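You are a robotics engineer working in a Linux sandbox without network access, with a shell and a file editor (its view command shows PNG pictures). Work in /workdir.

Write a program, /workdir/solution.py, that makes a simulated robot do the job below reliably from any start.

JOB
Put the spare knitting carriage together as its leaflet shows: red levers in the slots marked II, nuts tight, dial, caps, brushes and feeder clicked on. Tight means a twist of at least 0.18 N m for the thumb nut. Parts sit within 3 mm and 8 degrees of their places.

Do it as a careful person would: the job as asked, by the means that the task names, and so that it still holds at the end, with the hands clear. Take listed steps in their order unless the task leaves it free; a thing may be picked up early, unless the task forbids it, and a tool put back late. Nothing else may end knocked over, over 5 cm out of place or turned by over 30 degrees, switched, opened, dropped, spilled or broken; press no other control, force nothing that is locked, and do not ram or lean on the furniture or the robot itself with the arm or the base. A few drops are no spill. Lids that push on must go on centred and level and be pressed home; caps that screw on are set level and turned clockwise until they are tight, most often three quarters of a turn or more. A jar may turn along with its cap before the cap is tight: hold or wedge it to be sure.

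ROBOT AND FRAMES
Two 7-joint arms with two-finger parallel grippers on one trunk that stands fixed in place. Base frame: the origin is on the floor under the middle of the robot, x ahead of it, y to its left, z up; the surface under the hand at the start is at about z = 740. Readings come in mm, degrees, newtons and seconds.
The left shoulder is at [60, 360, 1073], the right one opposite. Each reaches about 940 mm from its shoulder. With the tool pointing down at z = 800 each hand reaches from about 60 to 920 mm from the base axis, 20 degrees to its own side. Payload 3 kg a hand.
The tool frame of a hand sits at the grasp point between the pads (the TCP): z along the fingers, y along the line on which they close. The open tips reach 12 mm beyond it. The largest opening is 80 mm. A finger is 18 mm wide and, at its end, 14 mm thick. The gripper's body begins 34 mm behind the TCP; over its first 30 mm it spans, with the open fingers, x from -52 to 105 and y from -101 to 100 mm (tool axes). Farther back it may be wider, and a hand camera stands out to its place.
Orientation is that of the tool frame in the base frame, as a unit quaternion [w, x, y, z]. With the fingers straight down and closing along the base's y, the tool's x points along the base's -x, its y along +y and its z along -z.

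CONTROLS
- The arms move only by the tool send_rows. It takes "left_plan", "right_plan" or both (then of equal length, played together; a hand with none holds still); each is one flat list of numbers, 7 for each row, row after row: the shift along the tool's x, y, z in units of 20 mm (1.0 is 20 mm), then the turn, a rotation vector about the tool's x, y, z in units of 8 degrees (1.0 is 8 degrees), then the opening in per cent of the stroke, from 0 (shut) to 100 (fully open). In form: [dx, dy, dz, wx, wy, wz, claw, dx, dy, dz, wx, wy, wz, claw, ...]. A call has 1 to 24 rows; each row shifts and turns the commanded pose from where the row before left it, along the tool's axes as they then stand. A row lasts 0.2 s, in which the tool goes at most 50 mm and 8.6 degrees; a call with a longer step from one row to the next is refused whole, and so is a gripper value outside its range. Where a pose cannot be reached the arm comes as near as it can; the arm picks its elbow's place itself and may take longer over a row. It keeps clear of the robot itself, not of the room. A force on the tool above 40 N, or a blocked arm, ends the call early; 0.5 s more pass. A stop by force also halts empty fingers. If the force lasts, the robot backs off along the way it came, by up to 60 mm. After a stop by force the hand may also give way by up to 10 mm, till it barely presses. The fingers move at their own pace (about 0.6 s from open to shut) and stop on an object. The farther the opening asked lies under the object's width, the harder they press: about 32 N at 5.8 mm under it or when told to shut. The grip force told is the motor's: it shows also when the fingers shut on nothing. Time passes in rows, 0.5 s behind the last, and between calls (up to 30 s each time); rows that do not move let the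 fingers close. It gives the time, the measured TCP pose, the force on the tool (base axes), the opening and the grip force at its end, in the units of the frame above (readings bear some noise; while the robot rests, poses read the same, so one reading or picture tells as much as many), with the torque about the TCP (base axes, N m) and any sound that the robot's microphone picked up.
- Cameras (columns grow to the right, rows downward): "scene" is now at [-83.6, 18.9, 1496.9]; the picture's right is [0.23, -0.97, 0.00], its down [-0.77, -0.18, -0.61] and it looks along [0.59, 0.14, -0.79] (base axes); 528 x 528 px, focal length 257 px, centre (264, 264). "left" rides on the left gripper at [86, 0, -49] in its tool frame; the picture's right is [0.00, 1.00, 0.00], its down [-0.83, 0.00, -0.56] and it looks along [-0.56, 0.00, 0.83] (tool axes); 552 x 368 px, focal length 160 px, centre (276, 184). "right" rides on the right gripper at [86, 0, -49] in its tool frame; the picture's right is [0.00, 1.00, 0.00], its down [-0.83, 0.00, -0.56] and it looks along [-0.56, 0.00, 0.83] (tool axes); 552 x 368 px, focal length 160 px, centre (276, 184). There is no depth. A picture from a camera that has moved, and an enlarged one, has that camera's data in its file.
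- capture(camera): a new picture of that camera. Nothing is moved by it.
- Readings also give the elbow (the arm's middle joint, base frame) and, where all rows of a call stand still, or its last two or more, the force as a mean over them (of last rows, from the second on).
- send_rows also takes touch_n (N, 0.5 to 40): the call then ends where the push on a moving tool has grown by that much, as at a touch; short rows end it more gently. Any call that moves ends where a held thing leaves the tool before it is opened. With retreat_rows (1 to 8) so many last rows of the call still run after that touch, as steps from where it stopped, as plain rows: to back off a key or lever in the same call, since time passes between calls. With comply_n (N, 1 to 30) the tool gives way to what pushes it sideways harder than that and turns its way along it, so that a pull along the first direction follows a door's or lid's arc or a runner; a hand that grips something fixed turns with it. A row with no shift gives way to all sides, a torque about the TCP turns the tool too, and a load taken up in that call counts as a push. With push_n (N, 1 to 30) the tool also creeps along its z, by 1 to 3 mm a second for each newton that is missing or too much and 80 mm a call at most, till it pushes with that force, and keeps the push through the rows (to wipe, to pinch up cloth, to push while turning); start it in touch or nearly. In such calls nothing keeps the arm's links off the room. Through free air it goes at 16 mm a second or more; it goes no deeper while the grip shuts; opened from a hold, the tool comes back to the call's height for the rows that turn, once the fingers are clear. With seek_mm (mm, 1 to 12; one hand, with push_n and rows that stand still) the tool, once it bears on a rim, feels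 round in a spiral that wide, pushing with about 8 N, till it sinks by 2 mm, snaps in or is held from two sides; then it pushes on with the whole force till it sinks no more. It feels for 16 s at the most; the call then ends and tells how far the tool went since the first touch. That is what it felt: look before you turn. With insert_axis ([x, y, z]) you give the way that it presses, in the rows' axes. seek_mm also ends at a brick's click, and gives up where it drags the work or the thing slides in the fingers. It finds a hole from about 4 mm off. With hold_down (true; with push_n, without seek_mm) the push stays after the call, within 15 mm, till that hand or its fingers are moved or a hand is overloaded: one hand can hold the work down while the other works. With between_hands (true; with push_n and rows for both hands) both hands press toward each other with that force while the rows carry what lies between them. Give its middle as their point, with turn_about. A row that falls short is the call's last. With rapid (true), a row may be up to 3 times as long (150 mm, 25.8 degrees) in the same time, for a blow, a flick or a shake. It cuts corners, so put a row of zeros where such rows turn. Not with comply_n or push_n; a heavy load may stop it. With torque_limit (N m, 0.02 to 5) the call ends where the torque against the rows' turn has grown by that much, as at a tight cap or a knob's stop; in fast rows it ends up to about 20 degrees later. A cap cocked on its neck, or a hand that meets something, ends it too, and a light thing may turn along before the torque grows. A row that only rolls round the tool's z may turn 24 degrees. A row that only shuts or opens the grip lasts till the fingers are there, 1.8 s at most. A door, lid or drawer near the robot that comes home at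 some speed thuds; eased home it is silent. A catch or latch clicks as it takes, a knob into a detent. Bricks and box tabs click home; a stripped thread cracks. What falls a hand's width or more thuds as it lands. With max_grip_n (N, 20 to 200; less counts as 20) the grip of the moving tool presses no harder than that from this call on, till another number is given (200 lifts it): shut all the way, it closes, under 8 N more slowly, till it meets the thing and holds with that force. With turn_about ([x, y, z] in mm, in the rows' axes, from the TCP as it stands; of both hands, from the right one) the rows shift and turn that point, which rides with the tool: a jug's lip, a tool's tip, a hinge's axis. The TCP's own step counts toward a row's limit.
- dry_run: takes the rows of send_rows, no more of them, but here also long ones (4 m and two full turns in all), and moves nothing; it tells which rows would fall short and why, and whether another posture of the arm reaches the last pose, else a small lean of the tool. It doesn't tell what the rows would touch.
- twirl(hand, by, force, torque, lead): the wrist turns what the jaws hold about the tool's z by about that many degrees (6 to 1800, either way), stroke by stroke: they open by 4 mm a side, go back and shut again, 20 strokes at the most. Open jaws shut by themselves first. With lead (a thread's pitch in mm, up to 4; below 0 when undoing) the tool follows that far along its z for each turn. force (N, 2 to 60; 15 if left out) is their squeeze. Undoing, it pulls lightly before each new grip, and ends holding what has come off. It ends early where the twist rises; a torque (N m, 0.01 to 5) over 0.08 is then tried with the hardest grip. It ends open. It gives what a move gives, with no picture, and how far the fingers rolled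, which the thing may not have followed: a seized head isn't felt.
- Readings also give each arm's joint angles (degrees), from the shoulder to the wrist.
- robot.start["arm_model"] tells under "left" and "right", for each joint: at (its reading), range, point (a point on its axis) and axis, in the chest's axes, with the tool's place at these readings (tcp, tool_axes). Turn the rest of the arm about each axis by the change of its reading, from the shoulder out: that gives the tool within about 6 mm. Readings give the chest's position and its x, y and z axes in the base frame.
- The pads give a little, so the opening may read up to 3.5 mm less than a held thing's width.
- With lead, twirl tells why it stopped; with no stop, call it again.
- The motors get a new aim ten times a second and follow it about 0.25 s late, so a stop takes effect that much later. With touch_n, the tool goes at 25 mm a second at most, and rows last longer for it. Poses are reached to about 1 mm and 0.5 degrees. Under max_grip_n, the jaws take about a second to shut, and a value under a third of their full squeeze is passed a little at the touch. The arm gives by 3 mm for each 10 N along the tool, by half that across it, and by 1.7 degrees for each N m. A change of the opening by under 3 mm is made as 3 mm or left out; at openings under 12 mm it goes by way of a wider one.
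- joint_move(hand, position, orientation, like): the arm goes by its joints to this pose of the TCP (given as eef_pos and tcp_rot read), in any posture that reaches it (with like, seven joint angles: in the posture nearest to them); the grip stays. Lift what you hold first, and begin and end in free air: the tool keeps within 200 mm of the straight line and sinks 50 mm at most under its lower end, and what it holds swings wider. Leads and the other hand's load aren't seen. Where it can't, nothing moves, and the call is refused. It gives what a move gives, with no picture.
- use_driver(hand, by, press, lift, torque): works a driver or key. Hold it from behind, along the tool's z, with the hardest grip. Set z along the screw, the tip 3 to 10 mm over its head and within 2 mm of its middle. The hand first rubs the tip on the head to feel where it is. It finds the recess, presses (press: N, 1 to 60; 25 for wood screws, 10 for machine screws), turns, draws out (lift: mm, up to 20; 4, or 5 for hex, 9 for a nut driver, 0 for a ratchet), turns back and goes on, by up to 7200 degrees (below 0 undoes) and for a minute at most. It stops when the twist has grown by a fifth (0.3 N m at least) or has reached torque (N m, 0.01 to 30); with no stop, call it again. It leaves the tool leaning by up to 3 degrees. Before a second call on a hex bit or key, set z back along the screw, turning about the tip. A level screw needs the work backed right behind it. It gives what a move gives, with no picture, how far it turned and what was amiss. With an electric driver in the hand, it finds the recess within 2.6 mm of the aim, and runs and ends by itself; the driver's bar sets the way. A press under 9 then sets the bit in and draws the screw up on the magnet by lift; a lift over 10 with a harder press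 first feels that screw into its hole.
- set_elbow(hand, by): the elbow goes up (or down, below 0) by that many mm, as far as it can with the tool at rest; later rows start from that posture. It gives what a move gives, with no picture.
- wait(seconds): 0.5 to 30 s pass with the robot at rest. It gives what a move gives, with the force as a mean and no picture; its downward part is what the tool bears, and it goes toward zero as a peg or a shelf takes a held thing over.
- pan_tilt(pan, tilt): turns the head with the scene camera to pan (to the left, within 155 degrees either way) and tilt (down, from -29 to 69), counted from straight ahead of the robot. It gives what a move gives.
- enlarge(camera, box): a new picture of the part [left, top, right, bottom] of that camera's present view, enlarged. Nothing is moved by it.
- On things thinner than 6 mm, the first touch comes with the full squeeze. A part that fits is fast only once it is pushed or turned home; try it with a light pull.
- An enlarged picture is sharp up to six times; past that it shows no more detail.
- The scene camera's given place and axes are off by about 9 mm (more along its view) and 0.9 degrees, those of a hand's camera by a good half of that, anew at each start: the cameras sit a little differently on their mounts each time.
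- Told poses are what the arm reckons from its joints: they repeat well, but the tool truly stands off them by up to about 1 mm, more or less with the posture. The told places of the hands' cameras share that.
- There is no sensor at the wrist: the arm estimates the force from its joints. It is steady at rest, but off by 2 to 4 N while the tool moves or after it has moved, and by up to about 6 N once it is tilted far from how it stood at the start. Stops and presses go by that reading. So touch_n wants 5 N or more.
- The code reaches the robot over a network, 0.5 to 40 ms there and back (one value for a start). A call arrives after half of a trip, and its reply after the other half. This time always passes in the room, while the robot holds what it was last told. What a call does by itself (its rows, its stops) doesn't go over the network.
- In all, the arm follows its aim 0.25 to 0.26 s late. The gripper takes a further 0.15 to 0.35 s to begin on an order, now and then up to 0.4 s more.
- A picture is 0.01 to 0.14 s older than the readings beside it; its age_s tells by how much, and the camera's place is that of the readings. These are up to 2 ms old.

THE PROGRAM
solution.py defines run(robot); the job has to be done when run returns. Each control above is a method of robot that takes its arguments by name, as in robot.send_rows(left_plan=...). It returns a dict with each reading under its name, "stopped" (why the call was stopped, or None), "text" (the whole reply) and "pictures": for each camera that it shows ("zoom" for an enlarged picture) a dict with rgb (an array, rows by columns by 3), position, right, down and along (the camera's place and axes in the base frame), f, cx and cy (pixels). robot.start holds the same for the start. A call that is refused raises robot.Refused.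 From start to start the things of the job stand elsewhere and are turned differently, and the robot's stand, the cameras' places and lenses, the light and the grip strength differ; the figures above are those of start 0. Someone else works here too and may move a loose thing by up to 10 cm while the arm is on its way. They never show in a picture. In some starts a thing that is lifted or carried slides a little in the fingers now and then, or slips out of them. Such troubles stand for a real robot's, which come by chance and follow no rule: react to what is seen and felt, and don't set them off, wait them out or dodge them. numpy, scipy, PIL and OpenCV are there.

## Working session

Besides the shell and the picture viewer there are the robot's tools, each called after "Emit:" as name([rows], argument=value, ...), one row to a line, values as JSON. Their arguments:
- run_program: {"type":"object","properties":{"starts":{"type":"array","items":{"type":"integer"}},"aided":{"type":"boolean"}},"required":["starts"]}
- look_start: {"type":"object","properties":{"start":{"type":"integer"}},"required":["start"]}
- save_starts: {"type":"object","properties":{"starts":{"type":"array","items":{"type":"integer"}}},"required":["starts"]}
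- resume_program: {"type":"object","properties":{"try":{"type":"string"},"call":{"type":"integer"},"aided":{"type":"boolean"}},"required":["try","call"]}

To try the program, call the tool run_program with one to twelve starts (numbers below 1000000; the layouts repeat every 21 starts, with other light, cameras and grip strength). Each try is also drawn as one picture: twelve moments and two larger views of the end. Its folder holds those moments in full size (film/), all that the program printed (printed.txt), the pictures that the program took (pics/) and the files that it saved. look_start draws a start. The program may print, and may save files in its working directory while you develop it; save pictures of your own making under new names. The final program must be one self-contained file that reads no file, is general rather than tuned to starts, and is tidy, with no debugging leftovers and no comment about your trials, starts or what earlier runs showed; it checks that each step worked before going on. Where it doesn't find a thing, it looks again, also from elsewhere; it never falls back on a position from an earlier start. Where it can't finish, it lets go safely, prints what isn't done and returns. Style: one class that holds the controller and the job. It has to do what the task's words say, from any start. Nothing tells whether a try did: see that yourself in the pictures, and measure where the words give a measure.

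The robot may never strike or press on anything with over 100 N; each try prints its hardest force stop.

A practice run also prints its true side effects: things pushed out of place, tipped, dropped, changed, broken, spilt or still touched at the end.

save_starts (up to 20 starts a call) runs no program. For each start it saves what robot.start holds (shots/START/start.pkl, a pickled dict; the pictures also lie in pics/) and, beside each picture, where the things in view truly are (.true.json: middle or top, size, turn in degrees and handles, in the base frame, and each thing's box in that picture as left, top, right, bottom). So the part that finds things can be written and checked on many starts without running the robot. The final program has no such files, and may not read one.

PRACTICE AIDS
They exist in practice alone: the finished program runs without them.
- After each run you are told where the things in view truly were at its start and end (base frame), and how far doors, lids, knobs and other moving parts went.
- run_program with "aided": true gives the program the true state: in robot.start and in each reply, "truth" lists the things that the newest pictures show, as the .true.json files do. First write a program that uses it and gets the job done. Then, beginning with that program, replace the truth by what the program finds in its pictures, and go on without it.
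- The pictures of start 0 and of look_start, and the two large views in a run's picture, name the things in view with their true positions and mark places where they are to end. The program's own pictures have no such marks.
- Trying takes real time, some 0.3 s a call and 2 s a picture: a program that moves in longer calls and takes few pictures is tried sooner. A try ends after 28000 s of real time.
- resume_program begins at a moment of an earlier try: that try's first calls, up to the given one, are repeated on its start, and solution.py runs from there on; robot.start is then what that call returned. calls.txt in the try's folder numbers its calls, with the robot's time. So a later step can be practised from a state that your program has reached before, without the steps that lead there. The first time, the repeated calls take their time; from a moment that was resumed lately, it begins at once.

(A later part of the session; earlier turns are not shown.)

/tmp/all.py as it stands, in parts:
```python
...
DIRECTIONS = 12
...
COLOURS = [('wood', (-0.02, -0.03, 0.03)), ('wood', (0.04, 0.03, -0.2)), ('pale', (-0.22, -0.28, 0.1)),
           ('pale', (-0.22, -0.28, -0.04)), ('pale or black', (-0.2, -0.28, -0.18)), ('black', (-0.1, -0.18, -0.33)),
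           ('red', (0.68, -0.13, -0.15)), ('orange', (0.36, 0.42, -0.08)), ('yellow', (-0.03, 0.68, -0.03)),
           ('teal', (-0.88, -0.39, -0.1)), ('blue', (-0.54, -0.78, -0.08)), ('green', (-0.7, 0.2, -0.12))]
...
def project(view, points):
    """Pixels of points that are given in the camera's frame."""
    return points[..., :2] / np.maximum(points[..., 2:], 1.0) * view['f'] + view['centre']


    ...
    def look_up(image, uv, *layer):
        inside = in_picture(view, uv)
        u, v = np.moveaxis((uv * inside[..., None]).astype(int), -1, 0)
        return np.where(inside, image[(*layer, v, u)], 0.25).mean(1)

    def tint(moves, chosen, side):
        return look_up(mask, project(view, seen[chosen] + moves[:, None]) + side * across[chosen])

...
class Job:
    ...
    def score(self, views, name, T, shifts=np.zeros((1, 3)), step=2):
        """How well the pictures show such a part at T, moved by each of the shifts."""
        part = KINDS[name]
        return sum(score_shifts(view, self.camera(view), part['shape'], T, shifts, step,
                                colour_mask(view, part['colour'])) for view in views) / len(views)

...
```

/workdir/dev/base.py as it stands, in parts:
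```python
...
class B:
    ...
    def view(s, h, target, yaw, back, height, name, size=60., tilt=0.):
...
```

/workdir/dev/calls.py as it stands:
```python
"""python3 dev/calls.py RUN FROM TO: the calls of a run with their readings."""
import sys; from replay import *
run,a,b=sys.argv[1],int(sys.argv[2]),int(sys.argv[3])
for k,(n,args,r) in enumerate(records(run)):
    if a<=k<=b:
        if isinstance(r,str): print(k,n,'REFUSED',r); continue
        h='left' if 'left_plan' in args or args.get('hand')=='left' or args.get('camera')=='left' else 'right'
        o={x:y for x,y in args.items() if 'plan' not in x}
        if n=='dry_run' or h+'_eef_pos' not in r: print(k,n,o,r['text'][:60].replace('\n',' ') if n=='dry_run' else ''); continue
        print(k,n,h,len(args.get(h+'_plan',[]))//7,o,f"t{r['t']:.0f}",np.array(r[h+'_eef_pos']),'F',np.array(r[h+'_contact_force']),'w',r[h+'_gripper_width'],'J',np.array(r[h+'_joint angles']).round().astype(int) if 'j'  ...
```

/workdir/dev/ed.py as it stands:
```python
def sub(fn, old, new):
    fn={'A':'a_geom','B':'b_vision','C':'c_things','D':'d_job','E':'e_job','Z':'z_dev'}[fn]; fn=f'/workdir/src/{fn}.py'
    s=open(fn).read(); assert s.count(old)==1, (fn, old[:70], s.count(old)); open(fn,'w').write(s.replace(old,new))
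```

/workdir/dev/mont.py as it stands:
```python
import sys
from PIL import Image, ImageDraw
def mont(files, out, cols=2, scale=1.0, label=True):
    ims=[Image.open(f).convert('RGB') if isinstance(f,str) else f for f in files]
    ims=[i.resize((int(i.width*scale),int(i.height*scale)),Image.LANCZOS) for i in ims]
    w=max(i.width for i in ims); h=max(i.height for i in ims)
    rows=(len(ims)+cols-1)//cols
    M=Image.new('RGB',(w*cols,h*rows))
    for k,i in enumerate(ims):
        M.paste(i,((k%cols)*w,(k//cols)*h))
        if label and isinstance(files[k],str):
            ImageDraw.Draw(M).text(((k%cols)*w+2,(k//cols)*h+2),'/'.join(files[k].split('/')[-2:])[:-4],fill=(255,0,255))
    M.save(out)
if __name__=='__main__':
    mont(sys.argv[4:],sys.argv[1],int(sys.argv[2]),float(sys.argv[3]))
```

```bash
cd /workdir; for s in 5 18; do echo "== $s"; ls runs/027_start$s | head -30 | tr '\n' ' '; cat runs/027_start$s/printed.txt | tail -20; tail -5 runs/027_start$s/notes.txt; tail -4 runs/027_start$s/calls.txt | cut -c1-200; done; head -70 runs/027_start7/notes.txt | cut -c1-230; grep END runs/027*/notes.txt runs/026*/notes.txt; free -m; nproc
```

```text
== 5
calls.txt f003.jpg f007.jpg f015.jpg f018.jpg f021.jpg f024.jpg f027.jpg f033.jpg f036.jpg f039.jpg film film.png log.pkl notes.txt pics printed.txt solution.py  27   47s red -9 0.20
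 27   47s red 6 0.11
 33   59s base view right 0.93 [-0.75 1.76 1.90]
 36   63s base view right 0.94 [-0.43 -0.03 1.40]
 39   66s base view right 0.93 [1.15 0.43 2.42]
39 66.0 s enlarge
40 66.9 s dry_run
41 70.2 s send_rows
42 70.2 s enlarge
== 18
calls.txt f003.jpg f007.jpg f015.jpg f018.jpg f021.jpg film film.png log.pkl notes.txt pics printed.txt solution.py  10    4s base scores [0.88 0.62]
 15   29s base view left 0.95 [1.24 4.48 -7.24]
 18   33s base view left 0.93 [-3.50 -1.86 -4.75]
 21   36s base view left 0.93 [-6.59 -0.95 -7.55]
21 35.6 s enlarge
22 36.6 s dry_run
23 39.9 s send_rows
24 40.0 s enlarge
 10    4s base scores [0.82 0.58]
 15   32s base view left 0.94 [0.39 3.41 -0.96]
 18   36s base view left 0.93 [-0.23 -0.78 0.27]
 21   39s base view left 0.92 [-0.65 -0.67 -1.67]
 24   43s base view left 0.93 [-4.76 -2.38 -0.73]
 27   46s base view left 0.92 [-7.32 0.80 -1.65]
 27   46s red -9 0.25
 27   46s red 6 0.13
 33   67s base view right 0.93 [-1.86 2.76 -0.05]
 36   75s base view right 0.94 [-2.68 -0.09 -1.13]
 39   82s base view right 0.94 [-3.10 0.21 1.27]
 42   90s base view right 0.95 [-0.67 -2.36 -0.67]
 45   96s base view right 0.94 [1.93 -1.42 0.34]
 45   96s base [639.20 150.06 761.79] -0.28 leaflet [132.93 43.72 -22.01] 0.22
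 45   96s stock 20 ring(603,-242) cap(447,113) dial(699,-350) nut(611,-158) cap(385,-226) raising cam(481,220) stitch cam(882,-92) stitch cam(403,-130) nut(401,-40) hold lever(500,5) hold lever(379,57) tripper(741,-264) slip lever
 45   96s MOVE 0 stitch cam fit left cost 0.94 [0 0 0] from [402.69 -129.52 739.79] to [633.38 186.09 761.79] tilts 0.01 0.01
 51  144s sight score 1.00 share 1.00 moved [-0.12 -1.17 -0.14] tilt 0.00
 55  152s closed 26.90 of 28 at [-0.26 0.09 -0.65] F [2.20 0.90 2.70] 41.10
 56  152s held [1.00 1.00] vs plan [-0.64 0.19 -0.71] [-0.42 -0.04 0.13]
 59  162s DROPPED the stitch cam slipped out of the fingers [632.00 187.70 810.00]
 68  170s leads stitch cam [[0.71 101.31 600.86 180.89 765.90] [0.66 108.10 602.40 181.78 763.57] [0.63 32.84 600.95 183.02 768.46] [0.62 79.42 599.84 188.43 764.29]]
 72  188s leads stitch cam [[0.92 90.21 595.44 181.91 775.56] [0.90 89.78 595.42 181.93 775.52]]
 77  207s leads stitch cam [[0.92 90.05 595.52 181.83 775.60] [0.87 90.08 595.49 181.89 775.44]]
 77  207s   start 0.92 share 0.99 tilt 90.05 [595.52 181.82 775.60]
 77  207s   start 0.92 share 0.99 tilt 89.96 [595.52 181.80 775.62]
 77  207s   start 0.61 share 0.58 tilt 89.73 [595.72 181.15 774.22]
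 77  207s   start 0.55 share 0.49 tilt 87.88 [595.52 185.12 768.22]
 77  207s   start 0.47 share 0.39 tilt 25.64 [601.26 184.54 769.61]
 77  207s   start 0.92 share 0.99 tilt 90.05 [595.52 181.83 775.60]
 77  207s   start 0.87 share 0.90 tilt 90.08 [595.49 181.90 775.44]
 77  207s   start 0.86 share 0.89 tilt 89.92 [595.48 181.88 775.46]
 77  207s   start 0.59 share 0.50 tilt 90.59 [595.91 178.68 767.15]
 77  207s   start 0.55 share 0.50 tilt 87.78 [595.50 185.13 768.17]
 77  207s   start 0.46 share 0.39 tilt 18.14 [600.89 183.18 769.84]
 77  207s   start 0.87 share 0.89 tilt 90.08 [595.49 181.90 775.44]
 77  207s LOCATED stitch cam 0.92 tilt 90.05 yaw 6.83 [595.52 181.82 775.60]
 77  207s MOVE 0 stitch cam fetch right cost 38.12 [-28 -7 0] from [881.76 -92.14 739.79] to [695.00 -155.00 739.79] tilts 0.01 0.00
 82  255s sight score 0.99 share 1.00 moved [-1.09 1.63 -0.38] tilt 0.02
 86  264s closed 27.60 of 28 at [0.28 -0.26 -0.98] F [-0.50 -0.10 0.00] 41.40
 89  272s put down [0.98 -0.62 0.43] [-0.90 -1.50 1.90] 27.60  
 93  280s MOVE 0 stitch cam fetch right cost 16.17 [0 0 0] from [695.00 -155.00 739.79] to [670.00 -105.00 739.79] tilts 0.00 0.00
 96  306s sight score 1.00 share 1.00 moved [-0.09 -1.45 -0.33] tilt 0.01
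100  314s closed 27.10 of 28 at [0.09 -1.15 -0.56] F [-1.10 -0.20 -0.70] 40.80
103  320s put down [0.32 -0.15 -0.63] [-0.30 -0.40 0.80] 27.10  
106  326s MOVE 0 stitch cam fetch right cost 16.26 [0 0 0] from [670.00 -105.00 739.79] to [620.00 -80.00 739.79] tilts 0.00 0.00
109  352s sight score 0.98 share 1.00 moved [0.19 -0.25 -0.29] tilt 0.01
113  360s closed 27.10 of 28 at [0.51 0.35 0.00] F [-0.50 -0.30 0.50] 41.00
116  367s put down [-0.01 -0.05 -0.29] [-0.10 -0.30 0.70] 27.10  
119  372s MOVE 0 stitch cam fetch right cost 16.34 [0 0 0] from [620.00 -80.00 739.79] to [670.00 -80.00 739.79] tilts 0.00 0.00
122  401s sight score 0.96 share 1.00 moved [-0.50 0.37 -0.26] tilt 0.00
126  410s closed 27.10 of 28 at [-0.70 -0.36 -0.43] F [-2.40 0.10 0.40] 41.10
129  416s put down [0.00 -0.23 0.04] [0.50 -0.80 1.10] 27.10 touch 
132  422s MOVE 0 stitch cam fetch right cost 16.30 [0 0 0] from [670.00 -80.00 739.79] to [620.00 -80.00 739.79] tilts 0.00 0.00
135  453s sight score 0.97 share 1.00 moved [-1.00 0.14 -0.27] tilt 0.01
139  462s closed 27.10 of 28 at [0.40 -0.14 -0.21] F [-1.00 1.60 0.60] 40.90
142  468s put down [-0.59 0.04 -0.17] [-0.10 -0.30 -0.80] 27.10  
145  474s MOVE 0 stitch cam fetch right cost 16.34 [0 0 0] from [620.00 -80.00 739.79] to [670.00 -80.00 739.79] tilts 0.00 0.00
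148  506s sight score 0.98 share 1.00 moved [-0.54 0.04 -0.35] tilt 0.01
152  515s closed 27.10 of 28 at [-0.76 0.27 0.76] F [-1.80 0.30 1.20] 41.00
155  522s put down [0.06 -0.57 -0.25] [-0.80 1.20 0.00] 27.10  
158  527s MOVE 0 stitch cam fetch right cost 16.30 [0 0 0] from [670.00 -80.00 739.79] to [620.00 -80.00 739.79] tilts 0.00 0.00
161  556s sight score 0.98 share 1.00 moved [-1.00 0.21 -0.30] tilt 0.00
165  564s closed 27.10 of 28 at [0.20 -0.21 0.71] F [-0.60 -0.10 0.90] 41.20
168  571s put down [-0.50 0.51 -0.10] [-0.40 0.20 -0.40] 27.10  
171  576s MOVE 0 stitch cam fetch right cost 16.34 [0 0 0] from [620.00 -80.00 739.79] to [670.00 -80.00 739.79] tilts 0.00 0.00
174  602s sight score 0.98 share 1.00 moved [-0.96 0.71 -0.25] tilt 0.01
178  610s closed 27.10 of 28 at [0.06 0.19 0.26] F [-1.60 0.20 0.10] 41.00
181  616s put down [-0.26 -0.29 -0.45] [-0.70 -0.10 0.10] 27.10  
184  622s MOVE 0 stitch cam fetch right cost 16.30 [0 0 0] from [670.00 -80.00 739.79] to [620.00 -80.00 739.79] tilts 0.00 0.00
187  644s sight score 0.97 share 1.00 moved [-0.76 0.45 -0.34] tilt 0.00
runs/027_start11/notes.txt:771 1581s END real 2387.94 cpu 189.43
runs/027_start12/notes.txt:725 1442s END real 2375.36 cpu 153.97
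runs/027_start13/notes.txt:775 1566s END real 2375.35 cpu 226.34
runs/027_start17/notes.txt:678 1398s END real 2258.80 cpu 181.72
runs/027_start4/notes.txt:712 1408s END real 2198.49 cpu 162.40
runs/027_start7/notes.txt:3290 12092s END real 13363.04 cpu 6810.96
runs/027_start8/notes.txt:698 1431s END real 2258.52 cpu 173.49
runs/027_start9/notes.txt:704 1440s END real 2254.77 cpu 181.47
runs/026_start0/notes.txt:737 1224s END real 1626.25 cpu 191.46
runs/026_start1/notes.txt:725 1217s END real 1634.73 cpu 155.07
runs/026_start10/notes.txt:765 1271s END real 1678.44 cpu 162.25
runs/026_start14/notes.txt:691 1148s END real 1554.72 cpu 141.83
runs/026_start15/notes.txt:750 1255s END real 1622.11 cpu 162.18
runs/026_start16/notes.txt:867 1481s END real 1841.29 cpu 254.82
runs/026_start19/notes.txt:821 1405s END real 1776.64 cpu 234.24
runs/026_start4/notes.txt:867 1534s END real 2025.22 cpu 359.10
               total        used        free      shared  buff/cache   available
Mem:            3984         370        3352          13         495        3614
Swap:              0           0           0
2
```

```bash
cd /workdir && python3 dev/mont.py /tmp/m.png 3 1 runs/027_start7/f{056,077}.jpg runs/027_start7/f072.jpg; cd dev; python3 calls.py ../runs/027_start7 55 62; grep -B3 -A12 "DROPPED\|TROUBLE" ../runs/027_start{8,11,13}/notes.txt | grep -v "  start\|leads" | cut -c14-230
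```

```text
55 send_rows left 3 {} t152 [ 402.3 -130.6  757. ] F [2.2 0.9 2.7] w 26.9 J   
56 enlarge {'camera': 'left', 'box': [218, 211, 327, 283]} 
57 dry_run {} every row is in reach
58 send_rows left 24 {} t159 [456.3  91.2 810.2] F [2.9 0.  0.9] w 26.9 J   
59 send_rows left 12 {} t162 [632.  187.7 810. ] F [-0.5  0.9  1.3] w 0.0 J  stopped in row 12 (left hand): the held thing left the tool; the comma 
60 send_rows left 4 {} t164 [631.7 187.5 817.9] F [0.1 0.2 0.6] w 0.0 J   
61 send_rows left 3 {} t165 [631.9 187.7 854.7] F [-0.4 -0.9  2.5] w 0.0 J   
62 dry_run {} every row is in reach
tart8/notes.txt- 71  170s sight score 0.98 share 1.00 moved [-0.65 0.43 -0.24] tilt 0.01
tart8/notes.txt- 75  183s closed 0.00 of 28 at [0.04 0.01 -0.35] F [0.10 -0.40 0.60] 20.30
tart8/notes.txt- 75  183s bad grasp None [0.04 0.01 -0.35]
tart8/notes.txt: 78  189s TROUBLE fit a stitch cam - the fingers did not close well on the stitch cam
tart8/notes.txt- 94  244s LOCATED stitch cam 0.99 tilt 1.08 yaw 106.55 [483.50 -17.32 747.39]
tart8/notes.txt- 94  244s MOVE 1 stitch cam fit left cost 2.50 [0 0 0] from [483.50 -17.32 739.89] to [633.13 113.74 761.90] tilts 0.00 0.02
tart8/notes.txt- 99  258s sight score 0.98 share 1.00 moved [-0.30 -0.36 -0.18] tilt 0.00
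tart8/notes.txt-103  268s closed 27.20 of 28 at [-0.11 1.18 -0.01] F [1.10 -0.40 0.30] 26.20
tart8/notes.txt-104  268s held [1.00 1.00] vs plan [0.19 -0.10 -0.22] [-0.43 0.28 -0.27]
tart8/notes.txt-107  275s slide 0.20 [0.01 -0.07 -0.03] [0.21 0.06 0.20] scores 1.85 [1.93 1.93 1.93 1.93 1.19 1.21 1.19] width 27.20
tart8/notes.txt-108  275s carriage [-0.01 0.03 0.46] -0.05 share 0.88
tart8/notes.txt-110  282s down [-0.52 -0.08 0.02] F [1.10 -0.60 2.90] w 27.20  
tart8/notes.txt-114  288s seated [-0.48 -0.50] -0.60 share 0.93 score 0.85

tart11/notes.txt- 79  195s held [1.00 1.00] vs plan [-0.18 0.32 0.53] [0.16 0.26 0.28]
tart11/notes.txt- 83  203s slide 0.23 [0.04 -0.07 -0.05] [-0.25 -0.33 -0.17] scores 1.98 [1.91 1.92 1.91 1.89 1.03 1.27 1.24] width 26.90
tart11/notes.txt- 84  203s carriage [0.20 0.14 -0.03] -0.09 share 0.87
tart11/notes.txt: 85  207s DROPPED the stitch cam slipped out of the fingers [688.20 113.00 798.20]
tart11/notes.txt- 89  216s off by [0.20 0.50 -4.30] [-20.00 0.10 3.30 114.60 -0.10 65.50 -17.00]
tart11/notes.txt-106  265s LOCATED stitch cam 0.97 tilt 4.17 yaw 0.05 [682.25 113.93 768.89]
tart11/notes.txt-106  265s MOVE 1 stitch cam fetch right cost 26.13 [0.00 0.00 0.00 8.00 0.00] from [682.79 113.96 761.41] to [545.00 145.00 740.20] tilts 4.17 0.00
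tart11/notes.txt-112  292s sight score 0.91 share 1.00 moved [-1.16 0.61 0.08] tilt 0.41
tart11/notes.txt-116  300s closed 26.90 of 28 at [0.44 -0.73 -0.99] F [-0.20 -0.60 0.90] 34.80
tart11/notes.txt-119  308s put down [0.52 -0.21 -0.70] [-0.30 -1.10 3.60] 26.90  
tart11/notes.txt-122  314s MOVE 1 stitch cam fit left cost 1.65 [0 0 0] from [545.00 145.00 740.20] to [683.20 114.30 762.21] tilts 0.00 0.01
tart11/notes.txt-128  329s sight score 0.99 share 1.00 moved [1.14 0.29 -0.00] tilt 0.01
tart11/notes.txt-132  337s closed 26.90 of 28 at [-0.14 0.01 -1.00] F [0.30 1.20 1.60] 34.70

tart11/notes.txt-234  522s held [0.97 0.99] vs plan [-0.01 -0.00 0.61] [-0.97 -1.04 -0.92]
tart11/notes.txt-237  528s slide 0.21 [0.14 0.02 0.02] [0.05 -0.46 0.03] scores 1.89 [1.87 1.87 1.88 1.87 1.38 1.32 1.40] width 11.30
tart11/notes.txt-238  528s carriage [0.31 0.35 -0.18] 0.08 share 0.87
tart11/notes.txt:238  528s TROUBLE fit a slip lever - the slip lever sits badly in the fingers
tart11/notes.txt-241  537s put down [0.64 -0.82 -0.61] [-0.50 0.00 2.50] 11.30  
tart11/notes.txt-244  543s MOVE 6 slip lever fit left cost 3.78 [0 0 0] from [645.00 -30.00 740.20] to [748.19 62.36 762.21] tilts 0.00 0.01
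tart11/notes.txt-249  553s sight score 0.91 share 0.97 moved [-0.02 -1.01 -0.00] tilt 0.04
tart11/notes.txt-253  562s closed 11.30 of 12 at [0.44 -0.33 0.21] F [3.10 -0.20 1.80] 34.60
tart11/notes.txt-254  562s held [0.96 0.98] vs plan [0.16 -0.46 0.40] [-0.63 -1.43 -0.58]
tart11/notes.txt-257  566s slide 0.10 [0.03 0.06 0.01] [0.12 0.11 0.06] scores 1.90 [1.88 1.89 1.88 1.87 1.41 1.27 1.43] width 11.30
tart11/notes.txt-258  566s carriage [0.16 -0.37 0.31] 0.07 share 0.91
tart11/notes.txt-260  572s down [0.28 0.25 0.00] F [0.70 -1.80 4.60] w 11.30  
tart11/notes.txt-264  578s seated [0.60 0.56] -0.53 share 0.86 score 0.94
tart11/notes.txt-264  578s MOVE 7 cover fit left cost 2.04 [0 0 0] from [641.91 461.56 740.32] to [688.33 149.97 762.20] tilts 0.01 0.01
tart11/notes.txt-267  583s sight score 0.72 share 0.90 moved [-1.11 0.15 0.60] tilt 0.05
tart11/notes.txt-271  592s closed 47.60 of 48 at [-0.28 -0.40 -0.25] F [0.80 -1.80 0.00] 35.10

tart13/notes.txt-144  314s sight score 0.93 share 0.97 moved [-1.46 -0.10 -0.05] tilt 0.01
tart13/notes.txt-148  322s closed 10.50 of 11 at [-0.07 0.27 0.37] F [0.40 0.90 1.20] 29.00
tart13/notes.txt-149  322s held [0.97 0.98] vs plan [-0.05 -0.12 0.20] [-0.39 -0.81 -0.04]
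tart13/notes.txt:151  327s DROPPED the hold lever slipped out of the fingers [629.70 197.20 822.20]
tart13/notes.txt-169  364s LOCATED hold lever 0.94 tilt 0.60 yaw -179.70 [629.53 211.62 777.51]
tart13/notes.txt-169  364s MOVE 4 hold lever fetch left cost 16.57 [0 0 0] from [629.62 211.76 761.51] to [570.00 95.00 739.99] tilts 0.60 0.00
tart13/notes.txt-172  373s sight score 0.89 share 0.99 moved [0.14 -0.07 -0.00] tilt 0.54
tart13/notes.txt-176  380s closed 10.50 of 11 at [0.05 -0.38 0.37] F [-0.70 0.50 0.80] 29.00
tart13/notes.txt-179  388s put down [0.87 -0.31 -0.36] [-0.10 1.40 1.70] 10.50 touch 
tart13/notes.txt-198  431s LOCATED stitch cam 1.00 tilt 3.25 yaw 0.61 [632.14 264.03 769.28]

tart13/notes.txt-709 1441s sight score 0.77 share 0.98 moved [-0.21 -0.84 -0.12] tilt 0.01
tart13/notes.txt-713 1449s closed 15.10 of 16 at [0.28 -0.05 -0.05] F [-0.90 1.00 0.80] 29.30
tart13/notes.txt-714 1449s held [0.98 0.90] vs plan [0.40 -0.06 -0.57] [-0.21 -0.72 1.60]
tart13/notes.txt:716 1453s DROPPED the brush slipped out of the fingers [570.70 71.90 781.80]
tart13/notes.txt-732 1486s LOCATED brush 0.91 tilt 0.43 yaw -25.11 [568.34 15.50 749.64]
tart13/notes.txt-732 1486s MOVE 18 brush fit left cost 0.12 [0 0 0] from [488.18 -84.10 739.74] to [544.78 380.65 764.01] tilts 0.01 0.02
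tart13/notes.txt-735 1495s sight score 0.80 share 0.98 moved [-0.10 -1.20 -0.06] tilt 0.01
tart13/notes.txt-739 1503s closed 15.10 of 16 at [0.22 -0.10 -0.48] F [-0.80 0.50 1.30] 28.90
tart13/notes.txt-740 1503s held [0.96 0.93] vs plan [0.49 -0.04 -0.93] [0.09 -0.93 -1.37]
tart13/notes.txt-744 1513s slide 0.18 [0.02 0.03 -0.00] [-0.12 0.25 -0.32] scores 1.75 [1.44 1.43 1.44 1.46 0.99 1.06 1.01] width 15.10
tart13/notes.txt-745 1513s carriage [-0.27 -0.97 -0.06] 0.11 share 0.77
tart13/notes.txt-746 1513s pin [-0.38 -0.01 -0.00] share 0.98
tart13/notes.txt-748 1520s down [0.14 -0.15 1.63] F [-1.60 0.40 2.40] w 15.10 touch 
```

View /tmp/m.png

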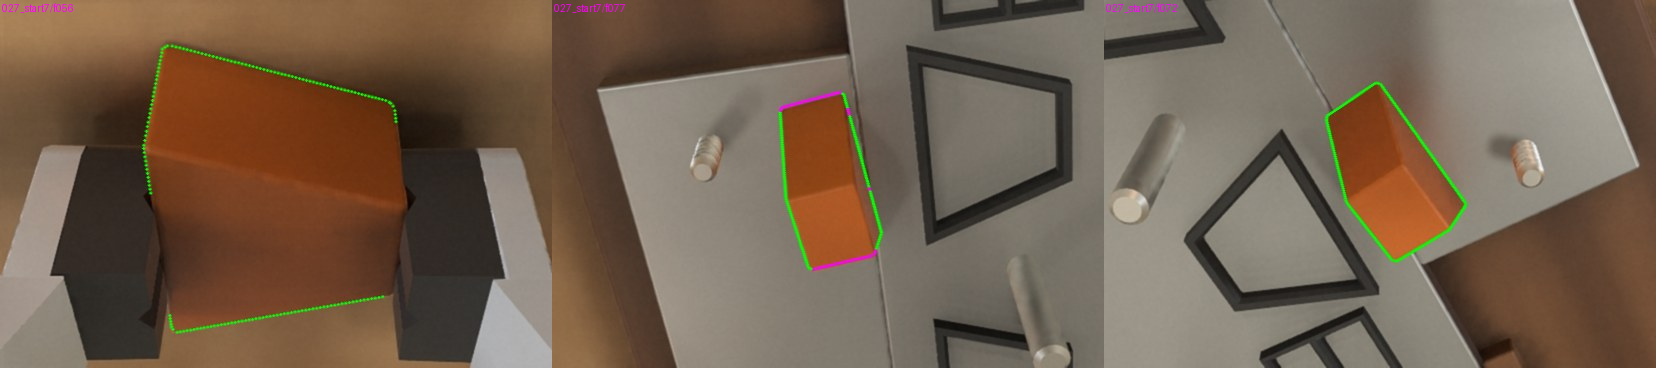

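```bash
cd /workdir/dev && cp -r ../src src_v4
python3 - <<'E'
from ed import sub
sub('B', """        maps = [strength * np.cos(angle - k * np.pi / DIRECTIONS) ** 20 for k in range(DIRECTIONS)]
        view[key] = np.stack([cv2.blur(cv2.dilate(m.astype(np.float32), disc), (spread + 1 | 1,) * 2) for m in maps])
""", """        maps = (np.uint8(255.5 * strength * np.cos(angle - k * np.pi / DIRECTIONS) ** 20) for k in range(DIRECTIONS))
        view[key] = np.stack([cv2.blur(cv2.dilate(m, disc), (spread + 1 | 1,) * 2) for m in maps])
""")
sub('B', '''"""For each direction, how clearly the picture has such an edge within spread pixels."""''', '''"""For each direction, how clearly (0 to 255) the picture has such an edge within spread pixels."""''')
sub('B', """        view['colours'] = np.argmin([((tint - np.float32(c)) ** 2).sum(2) for _, c in COLOURS], 0)
    if colour not in view:
        view[colour] = np.float32([colour in name for name, _ in COLOURS])[view['colours']]
""", """        view['colours'] = np.uint8([np.argmin(((row[:, None] - TINTS) ** 2).sum(2), 1) for row in tint])
    if colour not in view:
        view[colour] = np.uint8([255 * (colour in name) for name, _ in COLOURS])[view['colours']]
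""")
sub('B', '''"""Which pixels have this colour, judged''', '''"""Which pixels have this colour (255) and which not (0), judged''')
sub('B', """('green', (-0.7, 0.2, -0.12))]
""", """('green', (-0.7, 0.2, -0.12))]
TINTS = np.float32([tint for _, tint in COLOURS])
""")
sub('B', "return np.where(inside, image[(*layer, v, u)], 0.25).mean(1)", "return np.where(inside, image[(*layer, v, u)], 64).mean(1) / 255")
sub('B', "[tuple(uv[keep].astype(int).T[::-1])] > 0.05", "[tuple(uv[keep].astype(int).T[::-1])] > 12")
sub('B', """    contour, scores = np.flatnonzero(contour), np.zeros(len(shifts))
    if len(contour) < 8:
        return scores
    if mask is None:
        return look_up(maps, project(view, seen + moves[:, None]), direction)
    likely = tint(moves, contour[::max(1, len(contour) // 10)], -1) > (0.26 if len(shifts) > 30 else -1)
    scores[likely] = (0.6 * look_up(maps, project(view, seen + moves[likely, None]), direction)
                      + 0.4 * (tint(moves[likely], contour, -1) - tint(moves[likely], contour, 1)))
    return scores
""", """    def score(moves):
        edges = look_up(maps, project(view, seen + moves[:, None]), direction)
        return edges if mask is None else 0.6 * edges + 0.4 * (tint(moves, contour, -1) - tint(moves, contour, 1))

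    contour, scores, likely = np.flatnonzero(contour), np.zeros(len(shifts)), np.arange(len(shifts))
    if len(contour) < 8:
        return scores
    if mask is not None and len(shifts) > 30:
        likely = likely[tint(moves, contour[::max(1, len(contour) // 10)], -1) > 0.26]
    for k in range(0, len(likely), 500):
        scores[likely[k:k + 500]] = score(moves[likely[k:k + 500]])
    return scores
""")
E
python3 - <<'E'
import re
s=open('t_mem.py').read().replace("print(G['_STATE']['n'],a[0],","print(G['_STATE']['n'],str(a)[:110],round(__import__('time').process_time(),1),")
open('t_mem.py','w').write(s)
E
python3 t_mem.py ../runs/027_start4 own | sed -n '2,4p;15,17p'; python3 t_mem.py ../runs/027_start4 | head -19
```

```text
10 ('base scores', [np.float64(0.8416799306869507), np.float64(0.5995347499847412)]) 9.0 rss 296 peak 379
15 ('base view', 'left', 0.9350912778904665, array([ 1.12,  5.56, -0.13])) 13.8 rss 459 peak 459
18 ('base view', 'left', 0.9318181818181818, array([ 0.83, -0.24,  2.4 ])) 14.3 rss 459 peak 459
45 ('base', array([639.14, 149.79, 762.45]), -0.1337243375221017, 'leaflet', array([161.68,   5.88, -22.  ]), 0.1 65.8 rss 164 peak 507
45 ('stock', 20, 'ring(483,-19) cap(485,62) nut(639,-211) stitch cam(748,-204) raising cam(418,126) dial(887,-117 65.8 rss 164 peak 507
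45 ('MOVE', 0, 'nut', 'fetch', 'left', 'cost', np.float64(17.153168279196027), array([0, 0, 0]), 'from', array([7 68.7 rss 177 peak 507
start 122
10 ('base scores', [np.float64(0.8416093710211358), np.float64(0.5999497234791352)]) 8.5 rss 220 peak 222
15 ('base view', 'left', 0.9350912778904665, array([ 1.12,  5.56, -0.13])) 13.1 rss 265 peak 265
18 ('base view', 'left', 0.9318181818181818, array([ 0.83, -0.24,  2.4 ])) 13.7 rss 265 peak 265
21 ('base view', 'left', 0.9331983805668016, array([ 1.03, -0.17, -0.52])) 14.3 rss 274 peak 274
24 ('base view', 'left', 0.9418837675350702, array([-5.09, -3.  ,  1.05])) 14.9 rss 276 peak 276
27 ('base view', 'left', 0.948, array([-9.44,  0.85, -0.68])) 15.5 rss 283 peak 283
27 ('red', -9, np.float32(0.19996287)) 15.7 rss 284 peak 284
27 ('red', 6, np.float32(0.1063254)) 15.7 rss 284 peak 284
33 ('base view', 'right', 0.9411764705882353, array([-6.48, -6.67,  6.45])) 16.5 rss 265 peak 284
36 ('base view', 'right', 0.9454926624737946, array([  1.66, -10.61,   4.68])) 17.0 rss 265 peak 284
39 ('base view', 'right', 0.9330543933054394, array([ 3.45, -7.08,  6.88])) 17.7 rss 274 peak 284
42 ('base view', 'right', 0.921443736730361, array([9.98, 0.22, 6.23])) 18.2 rss 274 peak 284
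45 ('base view', 'right', 0.922, array([3.31, 9.58, 6.92])) 18.7 rss 281 peak 284
45 ('base', array([639.14, 149.79, 762.45]), -0.1337243375221017, 'leaflet', array([161.68,   5.88, -22.  ]), 0.1 64.9 rss 137 peak 284
45 ('stock', 20, 'ring(483,-19) cap(485,62) nut(639,-211) stitch cam(748,-204) raising cam(418,126) dial(887,-117 64.9 rss 137 peak 284
45 ('MOVE', 0, 'nut', 'fetch', 'left', 'cost', np.float64(17.153168279196027), array([0, 0, 0]), 'from', array([7 69.7 rss 140 peak 284
51 ('sight', 'score', np.float64(0.8995896656534954), 'share', 0.9122807017543859, 'moved', array([0.46, 0.99, 0. 70.8 rss 168 peak 284
55 ('closed', 24.5, 'of', 26, 'at', array([-0.07, -0.39, -0.17]), 'F', [1.9, 0.4, -0.1], 36.9) 70.8 rss 180 peak 284
```

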